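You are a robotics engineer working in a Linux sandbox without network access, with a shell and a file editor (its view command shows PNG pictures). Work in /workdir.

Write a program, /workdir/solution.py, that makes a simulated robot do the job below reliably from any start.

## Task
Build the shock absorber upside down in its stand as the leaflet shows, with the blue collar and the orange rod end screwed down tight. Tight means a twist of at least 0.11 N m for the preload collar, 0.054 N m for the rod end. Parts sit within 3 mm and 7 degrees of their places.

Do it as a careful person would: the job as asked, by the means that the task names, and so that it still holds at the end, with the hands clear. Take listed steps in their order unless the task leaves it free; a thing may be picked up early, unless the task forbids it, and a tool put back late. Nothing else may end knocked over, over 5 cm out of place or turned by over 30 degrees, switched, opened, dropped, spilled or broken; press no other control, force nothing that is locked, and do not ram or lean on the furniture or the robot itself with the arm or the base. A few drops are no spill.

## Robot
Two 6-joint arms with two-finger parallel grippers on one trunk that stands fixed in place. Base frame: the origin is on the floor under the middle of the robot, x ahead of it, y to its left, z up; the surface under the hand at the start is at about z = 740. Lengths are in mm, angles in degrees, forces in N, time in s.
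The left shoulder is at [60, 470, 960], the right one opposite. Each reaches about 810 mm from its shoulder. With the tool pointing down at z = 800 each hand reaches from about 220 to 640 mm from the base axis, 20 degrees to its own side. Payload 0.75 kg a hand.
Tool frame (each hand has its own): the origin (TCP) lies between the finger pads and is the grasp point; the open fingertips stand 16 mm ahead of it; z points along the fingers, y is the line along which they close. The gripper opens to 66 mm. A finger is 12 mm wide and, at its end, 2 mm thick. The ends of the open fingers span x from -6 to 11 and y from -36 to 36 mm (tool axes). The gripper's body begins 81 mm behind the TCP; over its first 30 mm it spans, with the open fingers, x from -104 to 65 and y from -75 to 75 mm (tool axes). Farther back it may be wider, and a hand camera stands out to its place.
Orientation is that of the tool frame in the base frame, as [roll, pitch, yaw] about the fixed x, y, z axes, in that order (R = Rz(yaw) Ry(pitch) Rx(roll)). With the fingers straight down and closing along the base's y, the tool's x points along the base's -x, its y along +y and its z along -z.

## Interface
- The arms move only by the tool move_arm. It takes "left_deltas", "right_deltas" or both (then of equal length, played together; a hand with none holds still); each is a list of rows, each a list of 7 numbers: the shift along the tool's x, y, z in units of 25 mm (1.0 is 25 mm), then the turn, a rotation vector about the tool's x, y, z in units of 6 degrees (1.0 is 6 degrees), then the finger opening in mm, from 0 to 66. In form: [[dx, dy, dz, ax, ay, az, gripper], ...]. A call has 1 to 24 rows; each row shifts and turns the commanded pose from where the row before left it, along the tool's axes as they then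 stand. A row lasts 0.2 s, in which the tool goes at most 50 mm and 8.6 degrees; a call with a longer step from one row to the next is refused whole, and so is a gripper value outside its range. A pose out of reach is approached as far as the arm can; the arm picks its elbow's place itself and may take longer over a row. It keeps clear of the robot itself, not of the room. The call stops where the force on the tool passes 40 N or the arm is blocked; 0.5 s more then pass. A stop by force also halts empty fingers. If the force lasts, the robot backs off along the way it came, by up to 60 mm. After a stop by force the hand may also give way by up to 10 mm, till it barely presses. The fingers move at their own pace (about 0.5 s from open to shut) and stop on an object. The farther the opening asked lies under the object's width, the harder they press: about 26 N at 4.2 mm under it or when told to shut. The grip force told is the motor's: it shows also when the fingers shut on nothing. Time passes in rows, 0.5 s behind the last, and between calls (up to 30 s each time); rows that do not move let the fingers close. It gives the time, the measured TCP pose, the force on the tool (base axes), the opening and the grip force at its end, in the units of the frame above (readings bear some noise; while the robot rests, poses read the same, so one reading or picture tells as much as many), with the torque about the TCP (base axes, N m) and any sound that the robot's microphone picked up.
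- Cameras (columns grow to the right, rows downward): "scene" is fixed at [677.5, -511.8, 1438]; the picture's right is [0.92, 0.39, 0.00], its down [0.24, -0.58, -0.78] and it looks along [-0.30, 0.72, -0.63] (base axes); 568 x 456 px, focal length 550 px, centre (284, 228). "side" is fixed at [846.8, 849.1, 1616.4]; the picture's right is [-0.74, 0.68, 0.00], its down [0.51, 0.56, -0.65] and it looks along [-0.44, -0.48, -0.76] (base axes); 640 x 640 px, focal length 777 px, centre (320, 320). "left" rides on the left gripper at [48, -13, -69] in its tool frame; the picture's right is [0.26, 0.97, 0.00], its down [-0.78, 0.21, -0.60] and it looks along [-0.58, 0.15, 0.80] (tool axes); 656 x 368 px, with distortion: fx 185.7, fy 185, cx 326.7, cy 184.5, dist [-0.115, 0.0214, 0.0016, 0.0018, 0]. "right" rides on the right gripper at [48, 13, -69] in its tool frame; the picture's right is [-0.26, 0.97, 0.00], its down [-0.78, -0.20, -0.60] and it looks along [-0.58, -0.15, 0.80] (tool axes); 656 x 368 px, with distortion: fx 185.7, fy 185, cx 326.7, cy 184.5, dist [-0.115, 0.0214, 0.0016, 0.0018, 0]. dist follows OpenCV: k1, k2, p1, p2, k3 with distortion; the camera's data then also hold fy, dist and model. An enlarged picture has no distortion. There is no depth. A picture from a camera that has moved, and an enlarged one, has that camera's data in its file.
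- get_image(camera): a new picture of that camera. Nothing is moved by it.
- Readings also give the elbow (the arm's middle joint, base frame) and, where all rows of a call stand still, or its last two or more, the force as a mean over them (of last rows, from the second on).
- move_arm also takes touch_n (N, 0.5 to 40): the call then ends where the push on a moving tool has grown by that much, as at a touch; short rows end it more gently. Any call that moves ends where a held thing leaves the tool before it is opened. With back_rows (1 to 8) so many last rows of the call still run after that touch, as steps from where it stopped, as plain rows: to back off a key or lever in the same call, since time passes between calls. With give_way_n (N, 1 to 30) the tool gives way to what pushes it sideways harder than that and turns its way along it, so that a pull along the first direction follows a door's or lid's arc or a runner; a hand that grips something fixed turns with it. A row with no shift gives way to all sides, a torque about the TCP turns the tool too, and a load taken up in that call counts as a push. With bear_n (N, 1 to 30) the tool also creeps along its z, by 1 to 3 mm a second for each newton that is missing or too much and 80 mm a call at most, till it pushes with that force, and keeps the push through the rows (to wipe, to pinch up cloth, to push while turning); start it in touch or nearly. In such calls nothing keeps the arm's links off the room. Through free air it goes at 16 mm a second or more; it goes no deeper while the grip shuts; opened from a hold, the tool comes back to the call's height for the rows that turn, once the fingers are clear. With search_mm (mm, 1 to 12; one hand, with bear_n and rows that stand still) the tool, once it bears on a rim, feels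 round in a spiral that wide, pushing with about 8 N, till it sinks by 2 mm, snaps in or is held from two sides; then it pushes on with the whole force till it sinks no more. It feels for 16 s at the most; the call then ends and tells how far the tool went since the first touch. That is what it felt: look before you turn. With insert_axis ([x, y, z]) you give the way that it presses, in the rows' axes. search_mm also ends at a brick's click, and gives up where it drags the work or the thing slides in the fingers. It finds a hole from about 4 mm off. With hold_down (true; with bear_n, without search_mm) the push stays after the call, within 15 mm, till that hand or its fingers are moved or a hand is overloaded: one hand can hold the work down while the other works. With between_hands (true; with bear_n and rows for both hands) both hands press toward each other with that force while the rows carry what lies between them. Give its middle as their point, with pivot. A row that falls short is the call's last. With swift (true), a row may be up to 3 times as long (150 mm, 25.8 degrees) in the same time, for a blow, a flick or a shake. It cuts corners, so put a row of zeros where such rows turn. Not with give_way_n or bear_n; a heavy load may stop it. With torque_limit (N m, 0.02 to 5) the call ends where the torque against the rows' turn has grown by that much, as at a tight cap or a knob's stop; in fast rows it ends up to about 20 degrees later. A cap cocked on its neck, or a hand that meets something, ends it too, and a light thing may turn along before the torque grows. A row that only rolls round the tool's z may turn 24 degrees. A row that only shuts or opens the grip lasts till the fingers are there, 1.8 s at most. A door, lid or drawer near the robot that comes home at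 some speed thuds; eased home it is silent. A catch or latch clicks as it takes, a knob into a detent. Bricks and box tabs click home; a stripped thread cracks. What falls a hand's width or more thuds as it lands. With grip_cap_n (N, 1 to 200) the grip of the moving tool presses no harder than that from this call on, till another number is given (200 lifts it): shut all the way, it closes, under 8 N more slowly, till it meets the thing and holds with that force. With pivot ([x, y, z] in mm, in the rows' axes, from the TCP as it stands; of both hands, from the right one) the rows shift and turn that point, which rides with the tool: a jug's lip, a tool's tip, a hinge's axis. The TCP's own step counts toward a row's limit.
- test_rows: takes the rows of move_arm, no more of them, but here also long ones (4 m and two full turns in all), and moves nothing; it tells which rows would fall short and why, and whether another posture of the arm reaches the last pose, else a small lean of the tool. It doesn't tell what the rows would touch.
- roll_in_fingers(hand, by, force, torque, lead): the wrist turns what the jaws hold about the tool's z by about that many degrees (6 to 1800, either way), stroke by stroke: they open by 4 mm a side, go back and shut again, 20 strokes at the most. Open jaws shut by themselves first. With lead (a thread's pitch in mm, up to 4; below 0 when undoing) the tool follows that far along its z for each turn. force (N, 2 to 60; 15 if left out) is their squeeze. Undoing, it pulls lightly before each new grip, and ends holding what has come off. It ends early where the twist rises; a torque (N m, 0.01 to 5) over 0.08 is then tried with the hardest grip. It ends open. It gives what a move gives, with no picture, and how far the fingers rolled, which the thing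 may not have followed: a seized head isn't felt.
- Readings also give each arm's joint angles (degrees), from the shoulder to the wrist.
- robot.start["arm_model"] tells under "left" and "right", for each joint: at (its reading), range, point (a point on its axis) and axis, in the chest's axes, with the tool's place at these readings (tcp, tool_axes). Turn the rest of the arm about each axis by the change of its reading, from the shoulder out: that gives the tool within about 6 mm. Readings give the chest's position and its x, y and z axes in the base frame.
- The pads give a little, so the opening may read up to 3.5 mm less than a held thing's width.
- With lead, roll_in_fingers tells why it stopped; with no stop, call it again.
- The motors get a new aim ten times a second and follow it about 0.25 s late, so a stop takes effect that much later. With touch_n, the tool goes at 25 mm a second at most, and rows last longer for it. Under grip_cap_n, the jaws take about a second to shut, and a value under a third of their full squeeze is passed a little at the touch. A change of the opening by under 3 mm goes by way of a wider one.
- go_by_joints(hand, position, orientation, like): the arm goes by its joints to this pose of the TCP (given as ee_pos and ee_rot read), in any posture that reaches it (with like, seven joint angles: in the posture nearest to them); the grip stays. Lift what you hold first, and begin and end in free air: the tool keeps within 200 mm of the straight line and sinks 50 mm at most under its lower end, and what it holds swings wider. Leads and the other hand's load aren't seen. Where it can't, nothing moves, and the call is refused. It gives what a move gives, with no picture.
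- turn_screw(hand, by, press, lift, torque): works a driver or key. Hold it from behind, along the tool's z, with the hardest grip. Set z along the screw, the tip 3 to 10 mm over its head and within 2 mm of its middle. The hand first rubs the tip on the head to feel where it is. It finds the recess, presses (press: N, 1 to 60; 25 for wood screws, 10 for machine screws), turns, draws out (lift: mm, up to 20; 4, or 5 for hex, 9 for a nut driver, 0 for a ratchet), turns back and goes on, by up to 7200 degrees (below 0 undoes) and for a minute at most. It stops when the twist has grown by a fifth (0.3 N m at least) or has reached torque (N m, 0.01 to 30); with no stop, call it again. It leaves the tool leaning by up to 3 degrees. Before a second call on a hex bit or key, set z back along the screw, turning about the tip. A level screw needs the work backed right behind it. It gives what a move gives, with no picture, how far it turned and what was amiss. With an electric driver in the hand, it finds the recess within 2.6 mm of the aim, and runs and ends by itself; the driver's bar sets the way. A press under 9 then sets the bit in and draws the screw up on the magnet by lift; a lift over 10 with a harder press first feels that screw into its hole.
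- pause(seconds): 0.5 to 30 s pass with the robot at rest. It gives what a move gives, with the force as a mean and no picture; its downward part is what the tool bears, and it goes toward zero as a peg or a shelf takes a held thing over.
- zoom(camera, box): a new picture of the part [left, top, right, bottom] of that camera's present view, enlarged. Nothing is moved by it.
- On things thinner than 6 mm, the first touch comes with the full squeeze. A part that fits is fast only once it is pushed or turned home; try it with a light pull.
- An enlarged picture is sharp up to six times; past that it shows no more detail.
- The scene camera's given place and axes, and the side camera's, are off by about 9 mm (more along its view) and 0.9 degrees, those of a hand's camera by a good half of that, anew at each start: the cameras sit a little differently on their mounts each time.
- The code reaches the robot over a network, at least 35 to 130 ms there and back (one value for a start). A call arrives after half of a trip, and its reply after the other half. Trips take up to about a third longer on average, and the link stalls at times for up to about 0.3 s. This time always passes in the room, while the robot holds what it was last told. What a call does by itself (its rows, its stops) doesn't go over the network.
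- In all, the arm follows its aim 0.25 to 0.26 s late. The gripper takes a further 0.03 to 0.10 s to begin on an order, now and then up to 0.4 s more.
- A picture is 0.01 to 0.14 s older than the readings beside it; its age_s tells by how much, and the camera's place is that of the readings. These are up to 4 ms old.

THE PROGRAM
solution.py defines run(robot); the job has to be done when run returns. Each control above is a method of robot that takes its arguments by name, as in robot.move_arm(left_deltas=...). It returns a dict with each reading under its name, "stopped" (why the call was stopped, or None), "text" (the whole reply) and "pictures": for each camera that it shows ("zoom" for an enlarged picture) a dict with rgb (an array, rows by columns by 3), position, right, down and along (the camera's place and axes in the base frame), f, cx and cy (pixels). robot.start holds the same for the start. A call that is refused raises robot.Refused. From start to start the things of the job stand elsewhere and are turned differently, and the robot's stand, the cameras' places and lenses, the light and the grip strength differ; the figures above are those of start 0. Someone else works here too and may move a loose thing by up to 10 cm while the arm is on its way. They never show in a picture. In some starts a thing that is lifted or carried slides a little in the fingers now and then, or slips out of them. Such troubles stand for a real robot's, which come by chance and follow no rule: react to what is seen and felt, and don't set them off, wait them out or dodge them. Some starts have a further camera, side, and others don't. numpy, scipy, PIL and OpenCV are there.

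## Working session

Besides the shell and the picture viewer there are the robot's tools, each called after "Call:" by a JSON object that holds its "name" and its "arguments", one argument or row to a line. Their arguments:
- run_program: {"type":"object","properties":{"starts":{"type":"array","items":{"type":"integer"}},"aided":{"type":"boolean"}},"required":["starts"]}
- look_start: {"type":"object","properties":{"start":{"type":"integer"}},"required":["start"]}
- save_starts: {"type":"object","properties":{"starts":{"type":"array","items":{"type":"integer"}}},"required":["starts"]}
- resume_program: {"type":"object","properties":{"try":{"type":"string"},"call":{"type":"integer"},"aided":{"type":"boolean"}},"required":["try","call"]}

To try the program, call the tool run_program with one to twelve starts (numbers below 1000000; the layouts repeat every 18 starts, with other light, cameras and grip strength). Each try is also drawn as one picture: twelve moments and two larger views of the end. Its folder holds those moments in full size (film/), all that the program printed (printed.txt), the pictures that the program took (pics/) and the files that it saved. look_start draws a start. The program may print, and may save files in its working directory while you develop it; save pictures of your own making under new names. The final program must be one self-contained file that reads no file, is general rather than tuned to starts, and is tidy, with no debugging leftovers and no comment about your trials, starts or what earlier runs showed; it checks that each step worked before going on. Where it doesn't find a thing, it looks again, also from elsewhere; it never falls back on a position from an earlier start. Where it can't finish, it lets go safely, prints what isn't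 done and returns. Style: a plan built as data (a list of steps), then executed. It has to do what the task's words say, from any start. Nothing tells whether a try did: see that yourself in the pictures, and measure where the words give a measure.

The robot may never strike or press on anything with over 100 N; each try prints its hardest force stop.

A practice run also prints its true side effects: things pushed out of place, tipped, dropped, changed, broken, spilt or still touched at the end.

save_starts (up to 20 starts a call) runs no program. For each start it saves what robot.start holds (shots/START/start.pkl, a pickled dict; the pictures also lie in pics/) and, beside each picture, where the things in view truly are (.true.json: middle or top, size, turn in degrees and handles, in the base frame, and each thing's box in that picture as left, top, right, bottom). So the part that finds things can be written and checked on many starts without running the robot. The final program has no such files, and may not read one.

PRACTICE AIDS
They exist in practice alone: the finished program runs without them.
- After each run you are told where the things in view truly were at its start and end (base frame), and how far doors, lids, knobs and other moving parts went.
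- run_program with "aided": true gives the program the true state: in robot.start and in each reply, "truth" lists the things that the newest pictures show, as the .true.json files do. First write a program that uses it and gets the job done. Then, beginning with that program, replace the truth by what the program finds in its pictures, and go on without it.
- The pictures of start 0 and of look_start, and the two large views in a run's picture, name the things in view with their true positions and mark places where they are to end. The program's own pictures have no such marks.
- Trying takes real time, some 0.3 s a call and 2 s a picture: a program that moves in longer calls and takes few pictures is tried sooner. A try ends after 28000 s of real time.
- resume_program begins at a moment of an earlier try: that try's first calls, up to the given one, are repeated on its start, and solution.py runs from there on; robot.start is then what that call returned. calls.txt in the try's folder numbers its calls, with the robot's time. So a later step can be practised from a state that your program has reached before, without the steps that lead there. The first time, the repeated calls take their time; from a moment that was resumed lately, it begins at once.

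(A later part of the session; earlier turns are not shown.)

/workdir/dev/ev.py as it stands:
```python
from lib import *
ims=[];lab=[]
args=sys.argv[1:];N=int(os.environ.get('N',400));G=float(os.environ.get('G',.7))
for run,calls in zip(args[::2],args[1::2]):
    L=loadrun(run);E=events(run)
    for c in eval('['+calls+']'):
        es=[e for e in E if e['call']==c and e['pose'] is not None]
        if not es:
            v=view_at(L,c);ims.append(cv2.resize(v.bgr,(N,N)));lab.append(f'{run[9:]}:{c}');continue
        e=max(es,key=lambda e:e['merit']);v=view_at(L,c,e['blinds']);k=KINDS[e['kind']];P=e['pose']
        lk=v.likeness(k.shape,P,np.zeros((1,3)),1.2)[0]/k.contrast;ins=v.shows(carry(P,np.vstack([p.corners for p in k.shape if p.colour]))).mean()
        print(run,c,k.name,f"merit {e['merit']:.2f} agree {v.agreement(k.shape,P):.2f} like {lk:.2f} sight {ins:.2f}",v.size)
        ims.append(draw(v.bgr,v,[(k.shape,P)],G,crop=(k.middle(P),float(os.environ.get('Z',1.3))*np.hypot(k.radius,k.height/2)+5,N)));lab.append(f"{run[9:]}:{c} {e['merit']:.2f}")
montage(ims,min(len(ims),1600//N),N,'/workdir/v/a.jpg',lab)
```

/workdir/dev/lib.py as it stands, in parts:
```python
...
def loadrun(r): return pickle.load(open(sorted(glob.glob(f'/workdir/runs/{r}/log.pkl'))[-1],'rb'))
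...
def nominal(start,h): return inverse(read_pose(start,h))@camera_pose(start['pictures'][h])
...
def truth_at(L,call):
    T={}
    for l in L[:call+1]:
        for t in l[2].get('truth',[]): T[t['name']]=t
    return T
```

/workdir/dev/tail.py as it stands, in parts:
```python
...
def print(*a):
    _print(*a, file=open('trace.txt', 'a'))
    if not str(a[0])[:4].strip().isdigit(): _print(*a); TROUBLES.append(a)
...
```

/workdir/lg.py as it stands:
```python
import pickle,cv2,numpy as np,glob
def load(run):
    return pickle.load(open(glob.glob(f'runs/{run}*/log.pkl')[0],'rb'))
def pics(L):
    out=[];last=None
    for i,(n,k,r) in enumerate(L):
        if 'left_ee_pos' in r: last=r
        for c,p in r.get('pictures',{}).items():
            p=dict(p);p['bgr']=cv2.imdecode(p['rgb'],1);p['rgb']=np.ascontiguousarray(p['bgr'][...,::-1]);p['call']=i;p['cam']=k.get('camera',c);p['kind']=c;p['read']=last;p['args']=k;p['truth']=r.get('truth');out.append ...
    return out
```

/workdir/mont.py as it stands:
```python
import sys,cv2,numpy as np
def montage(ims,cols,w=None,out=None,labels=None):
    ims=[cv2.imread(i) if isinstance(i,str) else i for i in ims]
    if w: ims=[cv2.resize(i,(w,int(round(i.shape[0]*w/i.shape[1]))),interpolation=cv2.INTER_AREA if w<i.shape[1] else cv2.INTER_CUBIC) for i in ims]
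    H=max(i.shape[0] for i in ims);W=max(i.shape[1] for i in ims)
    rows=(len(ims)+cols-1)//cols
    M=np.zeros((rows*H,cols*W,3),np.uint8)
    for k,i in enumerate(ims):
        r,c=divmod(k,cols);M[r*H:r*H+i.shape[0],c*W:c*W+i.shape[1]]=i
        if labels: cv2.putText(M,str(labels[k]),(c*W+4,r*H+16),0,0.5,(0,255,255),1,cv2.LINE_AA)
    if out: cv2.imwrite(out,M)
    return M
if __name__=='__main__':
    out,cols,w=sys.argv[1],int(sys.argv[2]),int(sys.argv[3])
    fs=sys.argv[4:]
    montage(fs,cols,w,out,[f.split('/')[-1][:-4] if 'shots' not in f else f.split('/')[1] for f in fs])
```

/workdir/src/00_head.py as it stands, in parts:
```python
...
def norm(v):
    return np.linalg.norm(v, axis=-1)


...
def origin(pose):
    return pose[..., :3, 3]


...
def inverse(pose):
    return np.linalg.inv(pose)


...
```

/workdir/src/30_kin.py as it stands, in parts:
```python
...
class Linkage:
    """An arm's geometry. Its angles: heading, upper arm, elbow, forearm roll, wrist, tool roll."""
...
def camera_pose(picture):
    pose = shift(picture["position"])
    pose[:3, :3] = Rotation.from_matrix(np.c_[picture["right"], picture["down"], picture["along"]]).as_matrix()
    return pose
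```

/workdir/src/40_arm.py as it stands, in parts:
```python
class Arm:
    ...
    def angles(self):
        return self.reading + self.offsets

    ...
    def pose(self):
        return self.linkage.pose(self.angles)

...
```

View /workdir/v/a.jpg

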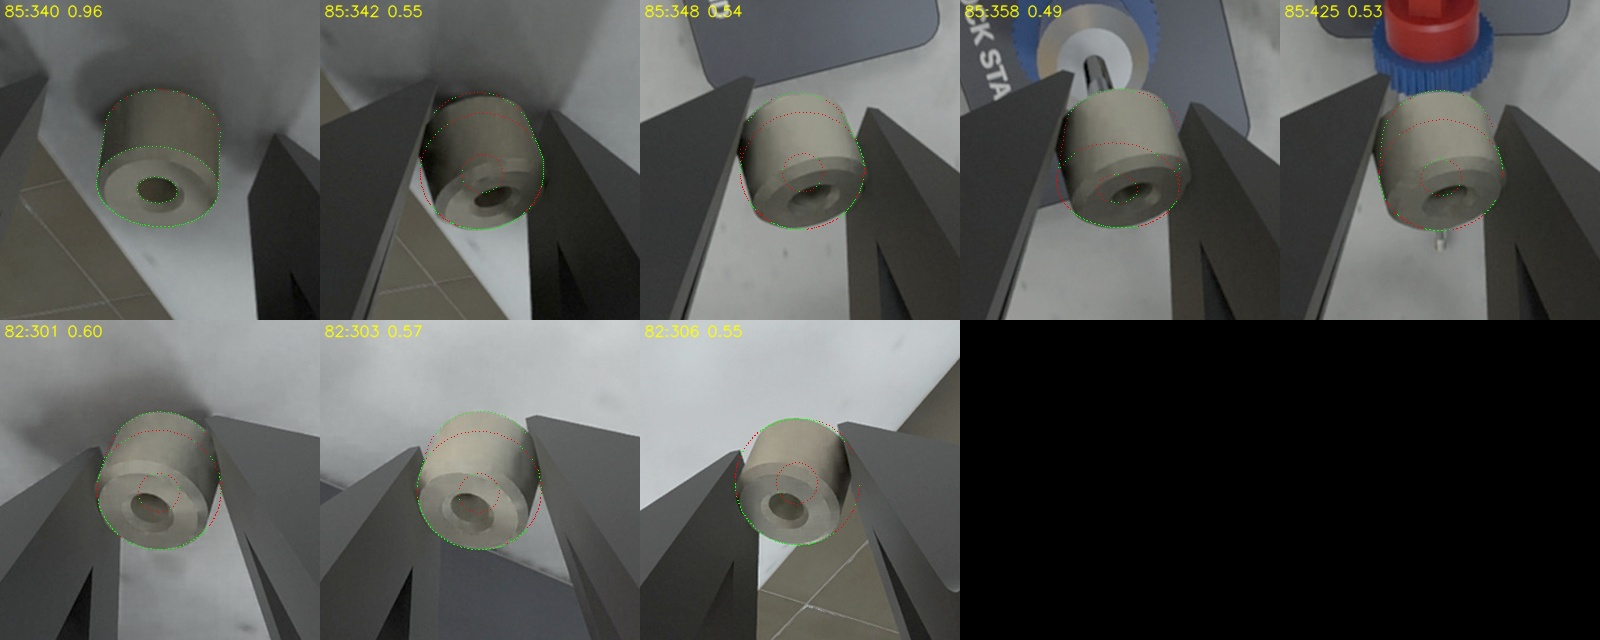

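```bash
cd /workdir; awk '$1>=495 && $1<=546' runs/027_start87/trace.txt | cut -c1-220
```

```text
 495       settle [ 1.1 -1.8  1.8] [ 1.3 -0.9  2.6] [ 1.4 -1.6  2.3] [ 0.4 -1.1  3. ] [-0.7  0.2 -0.9] ang 0.2 F2
 496       grip left 0 -> 7.0
 497       see rod end 0.26 [366.4  -4.7 752.5] y65.6 t0.3 | err [-2.6 -1.7 -1.5] y-116 t3
 497       see rod end 0.35 [366.2  -4.9 752.5] y65.6 t0.3 | err [-2.8 -1.9 -1.5] y-116 t3
 497       see rod end 0.35 [366.2  -4.9 752.5] y65.6 t0.3 | err [-2.8 -1.9 -1.5] y-116 t3
 497       in hand [ 0.6 -0.  11. ] axis [-0.1 -0.2] gap 7.0
 497       trim left 0.2
 499       see rod end 0.28 [366.3  -1.3 785.4] y65.6 t0.7 | err [-1.7 -0.3  1.4] y-116 t3
 499       see rod end 0.48 [366.4  -1.3 788. ] y65.6 t0.7 | err [-1.6 -0.3  4. ] y-116 t3
 499       see rod end 0.51 [366.3  -1.2 788. ] y65.6 t0.7 | err [-1.7 -0.2  4. ] y-116 t3
 499       in hand [ 1.3 -0.5  6.2] axis [-0.1 -0.2] gap 7.0
 499   insert rod end
 501     travel left [434. 109. 910.] err [-1.2  1.   1.3] q [-44. -43.  55.  -1.  78. -44.]
 502       see rod end 0.60 [431.  109.6 902.4] y-179.5 t0.4 | err [-3.  -1.4  3.4] y-1 t3
 502       see rod end 0.60 [431.  109.6 902.4] y-179.5 t0.4 | err [-3.  -1.4  3.4] y-1 t3
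 502       see rod end 0.59 [431.  109.6 902.4] y-179.5 t0.4 | err [-3.  -1.4  3.4] y-1 t3
 502       in hand [ 1.5 -0.9  5.8] axis [-0.1 -0.3] gap 7.0
 503       see stand 0.97 [410.1 109.3 754.8] y105.5 t0.0 | err [-1.9 -0.7 -0.2] y106 t0
 504       shaft tip off [  0.1  -0.3 115. ] [410.2 109.4 812.3] y105.5 t0.1 | err [-1.8 -0.6 -0.7] y-75 t0
 506       lower to 874.8 True (0.9,0.5,0.4|2)
 507       see rod end 0.58 [409.6 110.2 888.6] y-179.4 t0.1 | err [-3.4 -0.8  3.6] y0 t3
 507       see rod end 0.58 [409.6 110.2 888.6] y-179.4 t0.1 | err [-3.4 -0.8  3.6] y0 t3
 507       see rod end 0.57 [409.6 110.3 888.6] y-179.4 t0.1 | err [-3.4 -0.7  3.6] y0 t3
 507       in hand [ 1.6 -0.8  5.6] axis [-0.2 -0.3] gap 7.0
 518       lower to 865.8 False (0.6,0.4,9.5|1) (0.1,0.6,9.5|1) (-0.2,-0.4,9.7|0) (-2.3,-1.5,8.4|7) (-1.7,-1.2,8.3|7) (0.4,0.1,8.6|7) (0.5,0.1,8.5|7) (-1.1,-0.6,8.2|12) (1.9,1.2,8.5|4) (3.4,2.1,9.0|-0) (3.3,2.0,9.0|3)
 519       see rod end 0.54 [407.6 112.  888.8] y-179.5 t0.6 | err [-3.4 -1.   4.8] y-1 t2
 519       see rod end 0.54 [407.6 112.  888.8] y-179.5 t0.6 | err [-3.4 -1.   4.8] y-1 t2
 519       see rod end 0.55 [407.6 111.9 888.8] y-179.5 t0.6 | err [-3.4 -1.1  4.8] y-1 t2
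 519       in hand [ 2.  -0.8  4.6] axis [-0.2 -0.2] gap 7.0
 521     travel left [434. 111. 909.] err [ 1.4 -1.2  5.9] q [-44. -44.  54.  -0.  78. -44.]
 522       see rod end 0.59 [433.9 108.4 907. ] y-179.6 t1.0 | err [-4.1 -0.6  5. ] y-1 t4
 522       see rod end 0.59 [433.9 108.4 907. ] y-179.6 t1.0 | err [-4.1 -0.6  5. ] y-1 t4
 522       see rod end 0.60 [433.9 108.3 907. ] y-179.6 t1.0 | err [-4.1 -0.7  5. ] y-1 t4
 522       in hand [ 2.1 -0.9  4.4] axis [-0.3 -0.3] gap 7.0
 523       see stand 0.96 [410.  109.2 754.8] y105.5 t0.0 | err [-2.  -0.8 -0.2] y106 t0
 524       shaft tip off [  0.4  -0.2 115. ] [410.  109.4 812.3] y105.5 t0.2 | err [-2.  -0.6 -0.7] y-74 t0
 533       lower to 874.8 True (0.0,-0.4,4.3|-1) (-0.3,-1.0,2.3|2) (0.1,-0.6,0.9|4) (-0.4,-0.8,0.8|7) (-0.4,-0.8,0.8|7) (-0.4,-0.7,0.7|8) (0.4,0.2,0.7|6) (2.5,2.0,0.8|1)
 534       see rod end 0.50 [407.6 111.4 890. ] y-179.4 t0.8 | err [-4.4 -1.6  6. ] y0 t2
 534       see rod end 0.50 [407.6 111.4 890. ] y-179.4 t0.8 | err [-4.4 -1.6  6. ] y0 t2
 534       see rod end 0.51 [407.6 111.4 890. ] y-179.4 t0.8 | err [-4.4 -1.6  6. ] y0 t2
 534       in hand [ 2.6 -0.9  3.5] axis [-0.3 -0.3] gap 7.0
 545       lower to 865.8 False (1.9,1.7,12.5|2) (-1.5,-1.2,12.2|0) (-1.4,-1.2,12.0|1) (0.2,-0.5,11.7|1) (-0.2,0.0,11.6|2) (-1.2,-0.4,10.6|6) (-0.6,0.1,10.6|4) (-0.7,0.1,10.8|6) (-1.0,-0.3,10.6|11) (1.6,0.9,10.6|4) (2.8,
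 546       see rod end 0.56 [408.1 111.8 890.2] y-179.4 t0.9 | err [-4.9 -1.2  6.2] y0 t2
 546       see rod end 0.56 [408.1 111.8 890.2] y-179.4 t0.9 | err [-4.9 -1.2  6.2] y0 t2
 546       see rod end 0.56 [408.1 111.8 890.2] y-179.4 t0.9 | err [-4.9 -1.2  6.2] y0 t2
 546       in hand [ 2.7 -1.2  3.2] axis [-0.4 -0.4] gap 7.0
```

```bash
cd /workdir; awk '$1>=478 && $1<=495' runs/027_start87/trace.txt | cut -c1-220; cd dev; export OMP_NUM_THREADS=1 OPENBLAS_NUM_THREADS=1; N=530 Z=1.3 python ev.py 027_start87 497,499,502,507,534,571; cat inhand.py; cat lib.py
```

```text
 478     travel left [368.  -4. 859.] err [2.2 0.8 1. ] q [-57. -28.  37.  -0.  81.  57.]
 480       see rod end 0.70 [367.8  -3.5 753. ] y65.9 t0.2 | err [-2.2 -1.5 -0. ] y-114 t0
 481       settle [0.9 1.3 9.3] [-0.5  0.6  0.6] ang 0.3 F3
 490       settle [ 0.1 -0.6  2.4] [-0.8  1.  -4.1] [-0.4  0.4 -2.3] [-1.1  3.5 -5.2] [-0.8  1.6 -1.6] [ 0.4 -1.1  1.2] [-0.2  0.5 -1.2] [-0.9  0.5  0.2] [ 1.  -1.2  2.1] ang 0.3 F1
 491       see rod end 0.75 [367.9  -3.6 752.8] y65.8 t0.2 | err [-2.1 -1.6 -0.2] y-114 t0
 495       settle [ 1.1 -1.8  1.8] [ 1.3 -0.9  2.6] [ 1.4 -1.6  2.3] [ 0.4 -1.1  3. ] [-0.7  0.2 -0.9] ang 0.2 F2
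027_start87 497 rod end merit 0.35 agree 0.46 like 0.72 sight 0.44 [656 373]
027_start87 499 rod end merit 0.51 agree 0.52 like 0.81 sight 0.38 [656 373]
027_start87 502 rod end merit 0.60 agree 0.61 like 0.99 sight 0.40 [656 373]
027_start87 507 rod end merit 0.58 agree 0.55 like 1.11 sight 0.39 [656 373]
027_start87 534 rod end merit 0.51 agree 0.53 like 1.07 sight 0.40 [656 373]
027_start87 571 rod end merit 0.58 agree 0.58 like 1.04 sight 0.43 [656 373]
import re,glob,numpy as np,sys
for d in sorted(glob.glob(f'/workdir/runs/{sys.argv[1]}_start*')):
    seq=[]
    def flush():
        if seq:
            a=np.array([s[1] for s in seq])
            if (np.ptp(a,axis=0)>[1,1,1,2,2]).any() or abs(a[0,2]-11)>3 or abs(a[0,0]-2)>2.2: print(d.split('start')[1],seq[0][2],' '.join(f"{c}:({v[0]},{v[2]},{v[3]}|{m})" for c,v,k,m in seq)[:230])
        seq.clear()
    for l in open(d+'/trace.txt'):
        m=re.search(r'see (.*?) (\d\.\d\d) ',l)
        if m: last=m
        if ' grip ' in l: flush()
        m=re.search(r'in hand \[(.*?)\] axis \[(.*?)\]',l)
        if m: seq.append((int(l[:4]),np.array((m[1]+' '+m[2]).split(),float),last[1],last[2]))
    flush()
import glob,sys,pickle,time,os
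sys.path.insert(0,'/workdir')
for _f in sorted(glob.glob('/workdir/src/*.py')): exec(compile(open(_f).read(),_f,'exec'))
from lg import pics
from mont import montage
np.set_printoptions(precision=2,suppress=True,linewidth=200)
def loadrun(r): return pickle.load(open(sorted(glob.glob(f'/workdir/runs/{r}/log.pkl'))[-1],'rb'))
def draw(bgr,view,items,gamma=.6,k=1,crop=None):
    im=(255*(bgr/255.)**gamma).astype(np.uint8)
    o=np.zeros(2)
    if crop is not None:
        c,h,n=crop;u=view.project(c);h=h*view.scale(c);k=n/(2*h);o=u+.5-h
        im=cv2.warpAffine(im,np.array([[k,0,(.5-o[0])*k-.5],[0,k,(.5-o[1])*k-.5]]),(n,n),flags=cv2.INTER_CUBIC)
    else: im=cv2.resize(im,None,fx=k,fy=k,interpolation=cv2.INTER_CUBIC)
    for shape,pose in items:
        tol=max(1.3,.25*view.scale(origin(pose)));e=view.edges(shape,pose,int(round(2.5*tol)));m=view.misses(e,pose)
        for u,mm,w in zip(view.project(carry(pose,e[0])),m,e[3]):
            x,y=((u+.5-o)*k).astype(int)
            if x>=0 and y>=0: im[y:y+1+(k>1.5),x:x+1+(k>1.5)]=(0,255,0) if abs(mm)<tol and w>.2 else (0,0,255)
    return im
def vec(T): return np.r_[origin(T),rotation_vector(T)]
def mk(x): return shift(x[:3])@turn(np.array(x[3:6]))
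def nominal(start,h): return inverse(read_pose(start,h))@camera_pose(start['pictures'][h])
NAMES={'stand':'shock stand','holder':'shock parts holder','body':'shock body','collar':'preload collar','bump stop':'bump stop','spring':'coil spring','seat':'spring seat','rod end':'rod end'}
def survey_views(starts=(54,55,56,57,59,62,64,65,67),hands=('left',)):
    C=pickle.load(open('/workdir/dev/cams.pkl','rb'))
    for s in starts:
        L=loadrun(f'023_start{s}')
        for h in hands:
            K=Linkage(L[0][2],h);M,x,n=C[s][h]
            for p in pics(L):
                if p['kind']=='zoom' and p['cam']==h:
                    T=K.pose(K.angles(read_pose(p['read'],h))+x);p['v']=View(p,T@M,[(fingers(p['read'][h+'_finger_gap']),T)]);p['T']=C[s]['T'];p['s']=s;p['tool']=T;yield p
def close_views(S):
    M,x=pickle.load(open('/workdir/dev/cal.pkl','rb'))[30];K=Linkage(loadrun('005_start30')[0][2],'left')
    for r,c in S.items():
        for p in pics(loadrun(f'{r:03d}_start30')):
            if p['call'] in c and p['kind']=='zoom':
                T=K.pose(K.angles(read_pose(p['read'],'left'))+x);p['v']=View(p,T@M,[(fingers(p['read']['left_finger_gap']),T)]);p['T']={t['name']:t for t in p['truth']};p['s']=r;p['tool']=T;yield p
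def true_pose(p,n):
    t=p['T'].get(NAMES[n])
    return None if t is None else shift(np.array(t['centre'])-Z*t['size'][2]/2)@turn(Z,t['yaw'])
def bary(sh,pts):
    C=np.vstack([p.corners for p in sh]);o=np.cumsum([0]+[len(p.corners) for p in sh]);E=np.vstack([p.edges+k for k,p in zip(o,sh)]);a,b=C[E[:,0]],C[E[:,1]]
    t=np.clip(((pts[:,None]-a)*(b-a)).sum(2)/(((b-a)**2).sum(1)+1e-12),0,1);d=norm(a+t[...,None]*(b-a)-pts[:,None]);k=d.argmin(1);return E[k],t[np.arange(len(k)),k][:,None]
def fit_shape(make,f0,fs,obs,slacks=(2,1.5,1,.7,.5,.4,.4)):
    """obs: list of [view,pose,spread]; returns params, poses"""
    f0=np.array(f0,float);f=f0.copy();X_=np.zeros((len(obs),6));n=len(f)
    pose=lambda i,x:obs[i][1]@mk(x*obs[i][2])
    for sl in slacks:
        sh=make(f);C0=np.vstack([p.corners for p in sh]);dC=np.array([(np.vstack([p.corners for p in make(f+.01*e)])-C0)/.01 for e in np.eye(n)]);fb=f.copy()
        O=[]
        for i,(v,P,sp) in enumerate(obs):
            w=int(max(2,round(sl*v.scale(origin(P)))));e=v.edges(sh,pose(i,X_[i]),w);O.append((e,w,*bary(sh,e[0])))
        for it in range(5):
            N=n+6*len(obs);H=np.diag(np.r_[1/np.array(fs,float)**2*np.ones(n),np.ones(N-n)]);g=H@np.r_[f-f0,X_.ravel()]
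            for i,(e,w,E,t) in enumerate(O):
                def r(y):
                    C=C0+np.tensordot(y[:n]-fb,dC,1);return obs[i][0].misses([C[E[:,0]]*(1-t)+C[E[:,1]]*t,*e[1:]],pose(i,y[n:]))
                y=np.r_[f,X_[i]];r0=r(y);J=np.array([(r(y+1e-3*d)-r0)/1e-3 for d in np.eye(n+6)]).T;W=.36*e[3]**2/((.2*w)**2+r0**2);ix=np.r_[0:n,n+6*i:n+6*i+6]
                H[np.ix_(ix,ix)]+=J.T@(W[:,None]*J);g[ix]+=J.T@(W*r0)
            d=-np.linalg.solve(H,g);f=f+d[:n];X_+=d[n:].reshape(-1,6)
    return f,[pose(i,X_[i]) for i in range(len(obs))]
KINDS={k.name:k for k in (STAND,HOLDER,LEAFLET,*PARTS)}
def view_at(L,call,blinds=None):
    r=L[call][2];p=dict(r['pictures']['zoom']);bgr=cv2.imdecode(p['rgb'],1);p['rgb']=bgr[...,::-1]
    if blinds is None:
        h=L[call][1]['camera'];gap=next(l[2][h+'_finger_gap'] for l in L[call::-1] if h+'_finger_gap' in l[2]);blinds=[(gap,r['tool'])]
    v=View(p,r['camera'],[(KINDS[n].shape if isinstance(n,str) else fingers(n),P) for n,P in blinds]);v.bgr=bgr;return v
def events(run): return pickle.load(open(f'/workdir/runs/{run}/ev.pkl','rb'))
def truth_at(L,call):
    T={}
    for l in L[:call+1]:
        for t in l[2].get('truth',[]): T[t['name']]=t
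    return T
```

View /workdir/v/a.jpg

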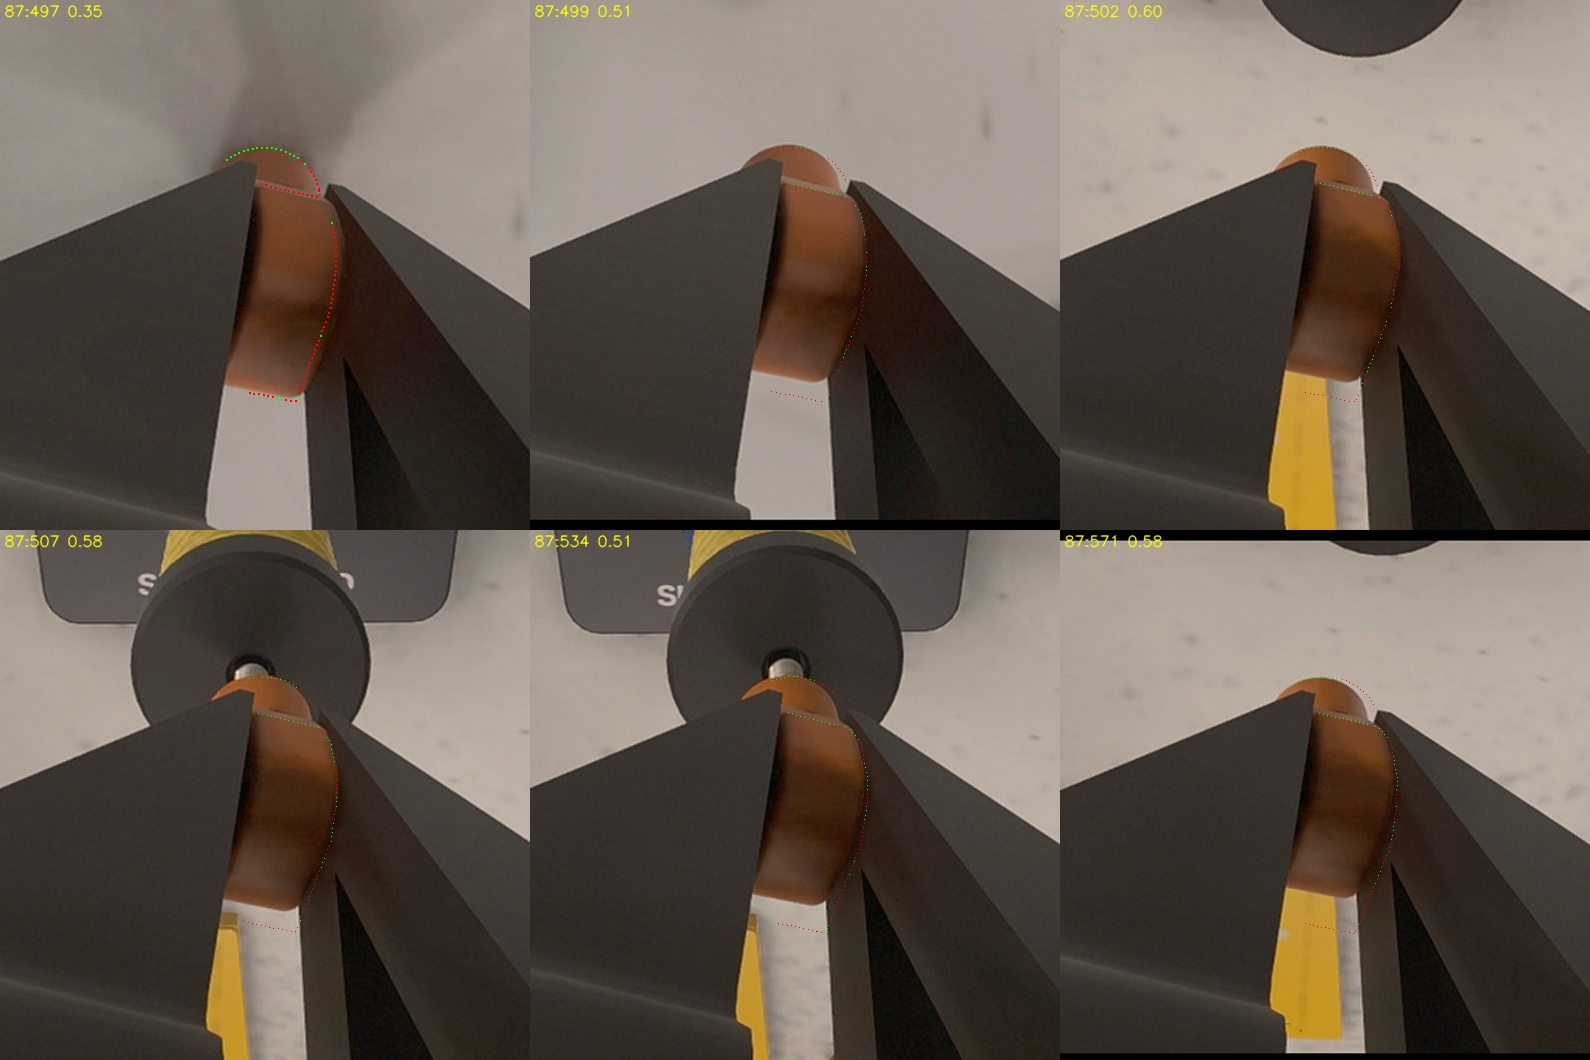

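```bash
cd /workdir; awk '$1>=470' runs/027_start78/trace.txt | cut -c1-200 | head -70; echo; awk '$1>=105' runs/027_start90/trace.txt | cut -c1-220 | head -50
```

```text
 470       see rod end 0.51 [508.8 -24.4 753.3] y23.0 t0.9 | err [-2.2 -1.4 -0.7] y23 t0
 470       see rod end 0.50 [508.8 -24.4 753.3] y23.0 t0.9 | err [-2.2 -1.4 -0.7] y23 t0
 470       see rod end 0.50 [508.7 -24.3 753.3] y23.0 t0.9 | err [-2.3 -1.3 -0.7] y23 t0
 470       in hand [-0.1 -0.6 11.3] axis [-19.6   0. ] gap 6.8
 470       trim right -0.4
 472       see rod end 0.64 [510.6 -21.9 789.8] y23.1 t1.6 | err [-1.4 -0.9 -1.2] y23 t1
 472       see rod end 0.61 [510.6 -21.9 790. ] y23.1 t1.6 | err [-1.4 -0.9 -1. ] y23 t1
 472       see rod end 0.62 [510.6 -21.9 790. ] y23.1 t1.6 | err [-1.4 -0.9 -1. ] y23 t1
 472       in hand [-0.3 -0.6 11.8] axis [-19.6   0. ] gap 6.8
 472   set_down rod end
 473    !! FAKE DROP rod end [428.3   1.9 823.7]
 475       grip right 0 -> 0.0
put the rod end on: fake drop
 481     travel left [414. 191. 919.] err [ 4.9  2.9 -5.8] q [-38. -56.  75.   0.  71.   7.]
 482       see stand 0.91 [396.9 206.3 753.5] y95.3 t0.0 | err [ 3.9 -1.7 -1.5] y-84 t0
 483       see rod end 0.00 none
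 484     travel left [420. 208. 919.] err [-1.1 -0.9 -1.6] q [-36. -58.  78.  -0.  70. -42.]
 485       see stand 0.98 [396.1 206.5 753.4] y95.3 t0.0 | err [ 3.1 -1.5 -1.6] y-84 t0
 486       see rod end 0.00 none
 487     travel left [396. 184. 919.] err [ 0.5  0.4 -0.7] q [-40. -59.  78.   0.  70.  54.]
 488       see stand 0.92 [397.1 205.8 753.8] y95.3 t0.0 | err [ 4.1 -2.2 -1.2] y-84 t0
 489       see rod end 0.00 none
 491     travel left [ 300.  150. 1045.] err [-1.5 -0.4  1.1] q [-54. -71.  72.   0.  89. -39.]
 494     travel left [ 380.  110. 1045.] err [ 0.9  2.  -1.6] q [-49. -56.  51.   3.  92. -34.]
 497     travel left [ 430.  130. 1045.] err [-1.3 -0.6 -1.2] q [-46. -59.  56.   8.  80. -31.]
 503     travel right [ 300. -150. 1045.] err [ 3.3 -0.  -6.9] q [ 53. -70.  72.  -0.  89.  38.]
 506     travel right [ 380. -110. 1045.] err [ 0.6 -0.5  0.1] q [ 49. -56.  50.  -3.  92.  34.]
 509     travel right [ 430. -130. 1045.] err [-1.  -0.1 -1.7] q [ 46. -59.  56.  -8.  80.  31.]
 511     recognise rod end True [407.2 -23.8 752. ] y113.5 t90.0 | err [ 1.2  2.2 -2. ] y-164 t82
 511     grasp rod end 13.5 right direct=False lean 95 q [ 53. -24.  49.  -2.  61.  30.]
 512     travel right [403. -27. 854.] err [ 4.3 -1.3  1.5] q [ 53. -34.  48.  -2.  70.  30.]
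 513       see rod end 0.47 [396.9 -29.4 759.3] y22.5 t5.3 | err [-9.1 -3.4  5.3] y-164 t82
 513     grasp rod end 8.0 right direct=False lean 0 q [ 53. -25.  47.  -0.  68.  30.]
 514     travel right [397. -29. 865.] err [ 0.6 -0.1 -0.4] q [ 53. -31.  42.  -0.  79.  30.]
 515       see rod end 0.50 [397.2 -29.6 759.2] y22.5 t5.0 | err [-8.8 -3.6  5.2] y-164 t82
 515     grasp rod end 8.0 right direct=False lean 0 q [ 53. -25.  47.  -0.  68.  30.]
 516     travel right [398. -29. 865.] err [ 0.3 -0.9 -2.4] q [ 52. -31.  42.   0.  79.  30.]
 518       see rod end 0.46 [395.  -29.7 759.4] y19.0 t0.5 | err [-11.   -3.7   5.4] y-164 t82
 519       settle [ 2.3  0.3 11. ] [ 0.2 -0.4  0.1] ang 0.1 F2
 527       settle [ 0.1 -0.3  5.1] [ 0.8 -0.6 -2.1] [-0.8 -1.9 -2.4] [ 0.1  1.6 -0.5] [0.3 1.7 0. ] [ 1.1 -0.6  1. ] [ 1.2 -0.5  1.4] [-0.7  0.3 -0.6] ang 0.1 F-2
 528       see rod end 0.43 [395.9 -29.  759.4] y13.4 t0.3 | err [-10.1  -3.    5.4] y-164 t82
 530       settle [-2.5 -0.6 -0.5] [-1.2  0.2 -0.4] [ 0.4 -0.7  0.3] ang 0.9 F-2
 531       grip right 0 -> 0.0
put the rod end on: the fingers missed the rod end
Traceback (most recent call last):
  File "solution.py", line 1889, in run
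    try: _run(LOG)
         ~~~~^^^^^
  File "solution.py", line 1800, in run
    if not perform(robot, job, step):
           ~~~~~~~^^^^^^^^^^^^^^^^^^
  File "solution.py", line 1883, in perform
    say(f'STEP {step.what}  t={LOG.t:.0f} real={time.time() - T0:.0f} cpu={time.process_time():.0f}'); r = _perform(robot, job, step)
                                                                                                           ~~~~~~~~^^^^^^^^^^^^^^^^^^
  File "solution.py", line 1790, in perform
    step.action(job, *step.arguments)
    ~~~~~~~~~~~^^^^^^^^^^^^^^^^^^^^^^
  File "solution.py", line 1684, in mount
    grasp = self.take(kind)
  File "solution.py", line 1501, in take
    grasp = self.approach(kind)
  File "solution.py", line 1470, in approach
    grasp = self.choose_grasp(kind)
  File "solution.py", line 1851, in g
    r = f(self, *a, **k); x = after and after(self, r, *a)
  File "solution.py", line 1461, in choose_grasp
    grasp = bench.grasp(arm, kind, bench.resting_costs, least_lean, most_lean)
  File "solution.py", line 1179, in grasp
    costs += placing_costs(arm, kind, grips if kind is BODY and not least_lean else grips[:1])[1].min(0)
             ~~~~~~~~~~~~~^^^^^^^^^^^^^^^^^^^^^^^^^^^^^^^^^^^^^^^^^^^^^^^^^^^^^^^^^^^^^^^^^^^^

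 108       see shock body 0.27 [410.3  39.6 841.4] y-90.3 t0.8 | err [-2.7 -3.4 -0.6] y-90 t1
 108       see shock body 0.53 [410.   34.  832.5] y-90.3 t0.9 | err [-3.  -9.  -9.5] y-90 t1
 108       see shock body 0.56 [409.8  34.9 833.3] y-90.3 t0.5 | err [-3.2 -8.1 -8.7] y-90 t1
 108       in hand [-0.2  0.8 18.6] axis [-5.1 -0.1] gap 18.7
 108   insert shock body
 109    !! FAKE DROP shock body [412.1 107.5 913.1]
 111       grip left 0 -> 0.0
put the shock body into the stand: fake drop
 113     travel left [364. 219. 921.] err [-0.3 -0.1  3.5] q [-40. -68.  91.  -0.  66.  18.]
 114       see stand 0.97 [351.2 235.2 754.7] y162.9 t0.0 | err [-0.8 -1.8 -0.3] y163 t0
 115       see shock body 0.00 none
 116     travel left [374. 235. 921.] err [ 0.2  0.6 -2.7] q [-37. -67.  91.   0.  66. -30.]
 117       see stand 0.98 [352.1 235.  754.5] y162.9 t0.0 | err [ 0.1 -2.  -0.5] y163 t0
 118       see shock body 0.00 none
 119     travel left [346. 216. 921.] err [ 0.6 -0.4  0.5] q [-41. -69.  94.  -0.  65.  66.]
 120       see stand 0.99 [351.1 235.8 754.9] y162.9 t0.1 | err [-0.9 -1.2 -0.1] y163 t0
 121       see shock body 0.00 none
 123     travel left [ 300.  150. 1045.] err [ 1.5 -0.1 -0. ] q [-53. -71.  71.   1.  89. -39.]
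 126     travel left [ 380.  110. 1045.] err [ 0.5  0.3 -0.8] q [-49. -56.  51.   3.  92. -34.]
 129     travel left [ 430.  130. 1045.] err [ 0.3  0.2 -1.7] q [-46. -59.  56.   8.  80. -31.]
 135     travel right [ 300. -150. 1045.] err [-0.9  2.3 -3.2] q [ 54. -70.  72.  -1.  89.  38.]
 138     travel right [ 380. -110. 1045.] err [ 0.9 -1.8 -0.1] q [ 49. -56.  51.  -3.  92.  34.]
 141     travel right [ 430. -130. 1045.] err [-0.6 -0.  -1.6] q [ 46. -59.  56.  -8.  80.  31.]
 143     recognise shock body True [489.9  32.  752. ] y-2.4 t90.0 | err [-0.1 -6.   2. ] y-179 t93
 143     recognise coil spring True [397.6 110.6 772. ] y-37.5 t0.0 | err [-0.4 -4.4  0. ] y-135 t0
 143     recognise preload collar True [298.2 152.5 744.5] y2.7 t0.0 | err [-0.8  2.5  0.5] y94 t0
 143     recognise rod end True [455.6 -79.4 753.3] y86.0 t0.0 | err [-2.4 -2.4  0.3] y86 t0
 143     recognise spring seat True [313.8  12.6 747.9] y-82.8 t13.0 | err [-2.2  0.6 -1.1] y-118 t25
 143     recognise bump stop True [ 317.3 -178.   745.2] y75.9 t0.0 | err [-2.7 -0.   0.2] y-29 t0
 143     grasp shock body 12.2 left direct=False lean 100 q [-43. -15.  30.  -8.  68.  52.]
 148     travel left [490.  54. 853.] err [-4.1 -4.2 -6.8] q [-42. -24.  31.  -7.  77.  51.]
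 149       see shock body 0.70 [486.6  33.  750.3] y-3.3 t93.5 | err [-3.4 -5.   0.3] y-179 t93
 149     grasp shock body 10.2 left direct=False lean 95 q [-46. -18.  37.   2.  62.  45.]
 150     travel left [473.  47. 851.] err [-1.   1.7 -5.8] q [-46. -29.  42.   2.  69.  45.]
 152       see shock body 0.68 [486.2  31.5 749.7] y-179.9 t92.8 | err [-3.8 -6.5 -0.3] y-179 t93
 153    !! stops so far: 1, the hardest at 40 N / stopped in row 15 (left hand): the force on the tool passed its limit at 40 N (the readings are from after the stop); the commanded pose is now the measured one
put the shock body into the stand: the left arm was stopped: stopped in row 15 (left hand): the force on the tool passed its limit at 40 N (the readings are from after the stop); the commanded pose is now the measured on
 154    !! stops so far: 1, the hardest at 40 N
Traceback (most recent call last):
  File "solution.py", line 1889, in run
    try: _run(LOG)
         ~~~~^^^^^
  File "solution.py", line 1800, in run
    if not perform(robot, job, step):
           ~~~~~~~^^^^^^^^^^^^^^^^^^
  File "solution.py", line 1883, in perform
    say(f'STEP {step.what}  t={LOG.t:.0f} real={time.time() - T0:.0f} cpu={time.process_time():.0f}'); r = _perform(robot, job, step)
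                                                                                                           ~~~~~~~~^^^^^^^^^^^^^^^^^^
  File "solution.py", line 1790, in perform
    step.action(job, *step.arguments)
```

```bash
cd /workdir/dev; export OMP_NUM_THREADS=1 OPENBLAS_NUM_THREADS=1; N=400 Z=1.8 python ev.py 027_start78 513,515,518,528 027_start90 108,149,152; python - <<'E'
from lib import *
L=loadrun('027_start90')
for c in range(150,155):
    n,k,r=L[c]
    if n!='zoom': print(c,len(k['left_deltas']),r['left_ee_pos'],r['left_ee_rot'],r['left_contact_force'],r['left_finger_gap'])
    else: print(c,origin(r['tool']))
print([ (t['name'],t['centre'],t['yaw'],t['size']) for t in truth_at(L,152).values()])
E
```

```text
027_start78 513 rod end merit 0.47 agree 0.48 like 1.35 sight 1.00 [656 373]
027_start78 515 rod end merit 0.50 agree 0.53 like 1.35 sight 1.00 [656 373]
027_start78 518 rod end merit 0.46 agree 0.46 like 1.07 sight 1.00 [656 373]
027_start78 528 rod end merit 0.43 agree 0.44 like 1.05 sight 1.00 [656 373]
027_start90 108 shock body merit 0.56 agree 0.56 like 1.08 sight 1.00 [656 373]
027_start90 149 shock body merit 0.70 agree 0.69 like 1.48 sight 1.00 [656 373]
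027_start90 152 shock body merit 0.68 agree 0.68 like 1.64 sight 1.00 [656 373]
150 11 [476.3, 57.7, 847.7] [174.6, 5.5, 90.9] [7.4, -6.8, -1.1] 34.0
151 5 [488.0, 48.6, 799.0] [173.9, 6.7, 91.2] [-7.3, 7.0, 1.2] 34.0
152 [482.49  39.2  796.72]
153 23 [494.5, 35.9, 817.3] [94.4, -0.3, 84.3] [3.3, -4.6, -0.2] 34.0
154 11 [492.8, 40.4, 908.8] [95.7, 0.2, 84.3] [3.6, -7.3, -4.4] 34.0Traceback (most recent call last):
  File "<stdin>", line 7, in <module>
KeyError: 'yaw'
```

View /workdir/v/a.jpg

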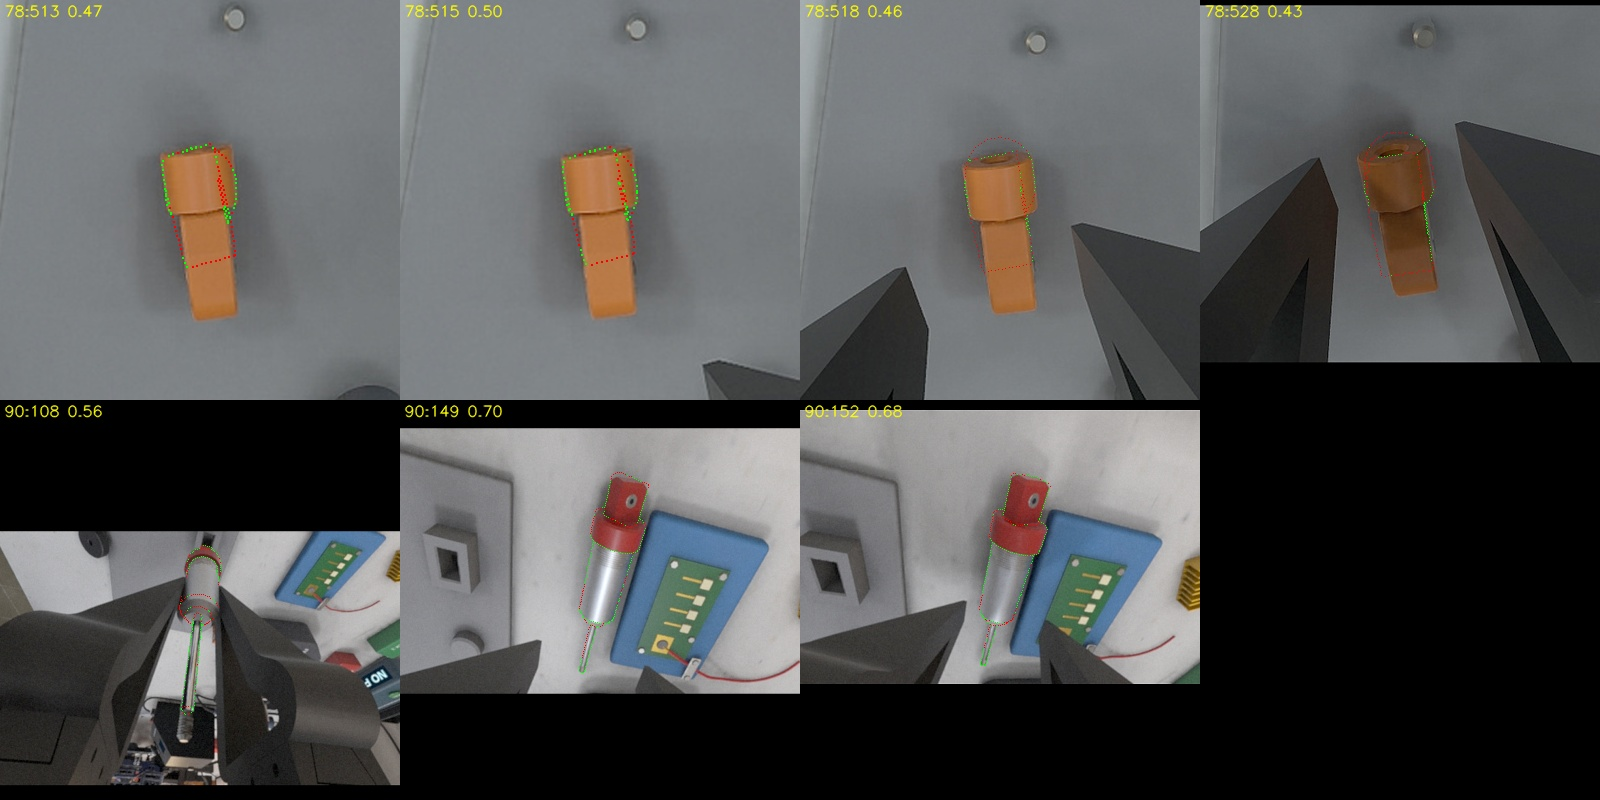

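```bash
cd /workdir/dev; export OMP_NUM_THREADS=1 OPENBLAS_NUM_THREADS=1; cat > play.py <<'E'
from lib import *
D={}
for d in sorted(glob.glob('/workdir/runs/02[57]_start*')):
    L=pickle.load(open(d+'/log.pkl','rb'));K=Linkage(L[0][2],'left');M=nominal(L[0][2],'left')
    rows=[]
    for i,(n,k,r) in enumerate(L):
        if n=='move_arm' and 'left_deltas' in k and 'qc' in r: rows.append(dict(i=i,kind='m',qc=r['qc'],q=r['q'],n=len(k['left_deltas']),F=r['left_contact_force'],t=r['time_s'],gap=r['left_finger_gap'],op=k['left_deltas'][-1][-1],rows=np.array(k['left_deltas'])))
        elif n=='zoom' and k['camera']=='left': rows.append(dict(i=i,kind='z',q=K.angles(camera_pose(r['pictures']['zoom'])@inverse(M))))
    D[d.split('/')[-1]]=rows
    cr=np.array([origin(K.pose(b['q'])-K.pose(a['q'])) for a,b in zip(rows,rows[1:]) if a['kind']=='m' and b['kind']=='z'])
    m=[r for r in rows if r['kind']=='m'];out=[]
    for j in (0,1,2,4):
        up=[(b['qc']-b['q'])[j] for a,b in zip(m,m[1:]) if .15<(b['q']-a['q'])[j]<3];dn=[(b['qc']-b['q'])[j] for a,b in zip(m,m[1:]) if -3<(b['q']-a['q'])[j]<-.15]
        out.append(f'j{j} {np.median(up):.2f}/{np.median(dn):.2f} ({(np.median(up)-np.median(dn))/2:.2f})')
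    print(d[-11:],'creep p50/p90/max',np.percentile(norm(cr),[50,90,100]),*out)
pickle.dump(D,open('play.pkl','wb'))
E
python play.py
```

```text
025_start72 creep p50/p90/max [0.37 0.55 0.65] j0 -0.01/-0.20 (0.09) j1 0.44/-0.97 (0.70) j2 0.47/-0.08 (0.27) j4 -0.13/-0.45 (0.16)
025_start73 creep p50/p90/max [0.35 0.67 0.89] j0 0.11/-0.04 (0.07) j1 0.26/-1.44 (0.85) j2 0.25/-0.01 (0.13) j4 -0.09/-0.32 (0.11)
025_start74 creep p50/p90/max [0.45 0.8  1.11] j0 -0.16/-0.30 (0.07) j1 0.32/-1.24 (0.78) j2 0.03/-0.29 (0.16) j4 -0.12/-0.29 (0.09)
025_start75 creep p50/p90/max [0.35 0.53 0.68] j0 0.05/-0.17 (0.11) j1 0.41/-1.21 (0.81) j2 0.20/-0.17 (0.18) j4 0.14/-0.12 (0.13)
025_start76 creep p50/p90/max [0.55 0.89 1.1 ] j0 -0.08/-0.28 (0.10) j1 0.12/-1.34 (0.73) j2 0.27/-0.16 (0.21) j4 0.20/-0.09 (0.15)
025_start77 creep p50/p90/max [0.52 0.77 0.96] j0 0.09/-0.14 (0.11) j1 -0.07/-1.57 (0.75) j2 0.54/0.40 (0.07) j4 -0.29/-0.50 (0.11)
025_start80 creep p50/p90/max [0.46 1.07 1.34] j0 -0.19/-0.32 (0.07) j1 0.55/-0.84 (0.70) j2 0.02/-0.15 (0.08) j4 0.25/-0.09 (0.17)
025_start81 creep p50/p90/max [0.63 0.88 1.08] j0 -0.26/-0.52 (0.13) j1 0.21/-1.29 (0.75) j2 0.46/0.29 (0.09) j4 -0.32/-0.47 (0.07)
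025_start83 creep p50/p90/max [0.4  0.66 1.06] j0 0.14/-0.05 (0.09) j1 0.46/-1.12 (0.79) j2 0.19/-0.26 (0.23) j4 0.05/-0.16 (0.10)
025_start85 creep p50/p90/max [0.31 0.53 0.76] j0 0.42/0.18 (0.12) j1 0.02/-1.58 (0.80) j2 0.69/0.58 (0.05) j4 -0.36/-0.50 (0.07)
025_start86 creep p50/p90/max [0.36 0.55 0.73] j0 0.10/-0.17 (0.13) j1 0.16/-1.16 (0.66) j2 0.40/0.01 (0.19) j4 0.34/-0.08 (0.21)
025_start89 creep p50/p90/max [0.34 0.53 0.68] j0 0.11/-0.11 (0.11) j1 0.32/-1.50 (0.91) j2 0.32/-0.42 (0.37) j4 -0.11/-0.39 (0.14)
27_start104 creep p50/p90/max [0.35 0.58 0.74] j0 0.11/-0.12 (0.11) j1 -0.10/-1.65 (0.78) j2 1.41/0.95 (0.23) j4 -0.66/-0.94 (0.14)
027_start73 creep p50/p90/max [0.38 0.62 0.86] j0 0.02/-0.13 (0.07) j1 0.16/-1.62 (0.89) j2 0.82/0.58 (0.12) j4 -0.34/-0.66 (0.16)
027_start78 creep p50/p90/max [0.41 0.75 1.72] j0 0.32/0.01 (0.16) j1 0.16/-1.32 (0.74) j2 0.21/-0.05 (0.13) j4 0.25/0.05 (0.10)
027_start79 creep p50/p90/max [0.48 0.74 1.32] j0 0.11/-0.15 (0.13) j1 0.33/-1.25 (0.79) j2 0.17/-0.16 (0.16) j4 0.15/-0.19 (0.17)
027_start81 creep p50/p90/max [0.57 0.82 1.05] j0 0.21/-0.07 (0.14) j1 0.12/-1.48 (0.80) j2 0.18/-0.07 (0.13) j4 0.06/-0.23 (0.15)
027_start82 creep p50/p90/max [0.67 1.09 1.87] j0 0.21/-0.01 (0.11) j1 0.39/-1.45 (0.92) j2 0.19/-0.12 (0.15) j4 -0.09/-0.45 (0.18)
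027_start84 creep p50/p90/max [0.38 0.67 0.89] j0 0.09/-0.10 (0.10) j1 0.19/-1.39 (0.79) j2 0.54/0.20 (0.17) j4 -0.28/-0.46 (0.09)
027_start85 creep p50/p90/max [0.4  0.58 0.78] j0 -0.05/-0.30 (0.13) j1 0.44/-1.04 (0.74) j2 0.03/-0.20 (0.12) j4 0.18/-0.01 (0.09)
027_start87 creep p50/p90/max [0.46 0.79 0.93] j0 -0.07/-0.26 (0.09) j1 0.10/-1.67 (0.88) j2 0.80/0.46 (0.17) j4 -0.13/-0.61 (0.24)
027_start88 creep p50/p90/max [0.38 0.76 1.23] j0 0.11/-0.05 (0.08) j1 0.30/-1.33 (0.82) j2 0.25/0.23 (0.01) j4 0.29/0.15 (0.07)
027_start89 creep p50/p90/max [0.36 0.55 0.73] j0 0.09/-0.07 (0.08) j1 0.58/-0.90 (0.74) j2 -0.28/-0.85 (0.29) j4 0.24/-0.10 (0.17)
027_start90 creep p50/p90/max [0.51 1.05 1.16] j0 0.09/-0.01 (0.05) j1 0.11/-1.67 (0.89) j2 0.87/0.55 (0.16) j4 -0.48/-0.67 (0.10)
```

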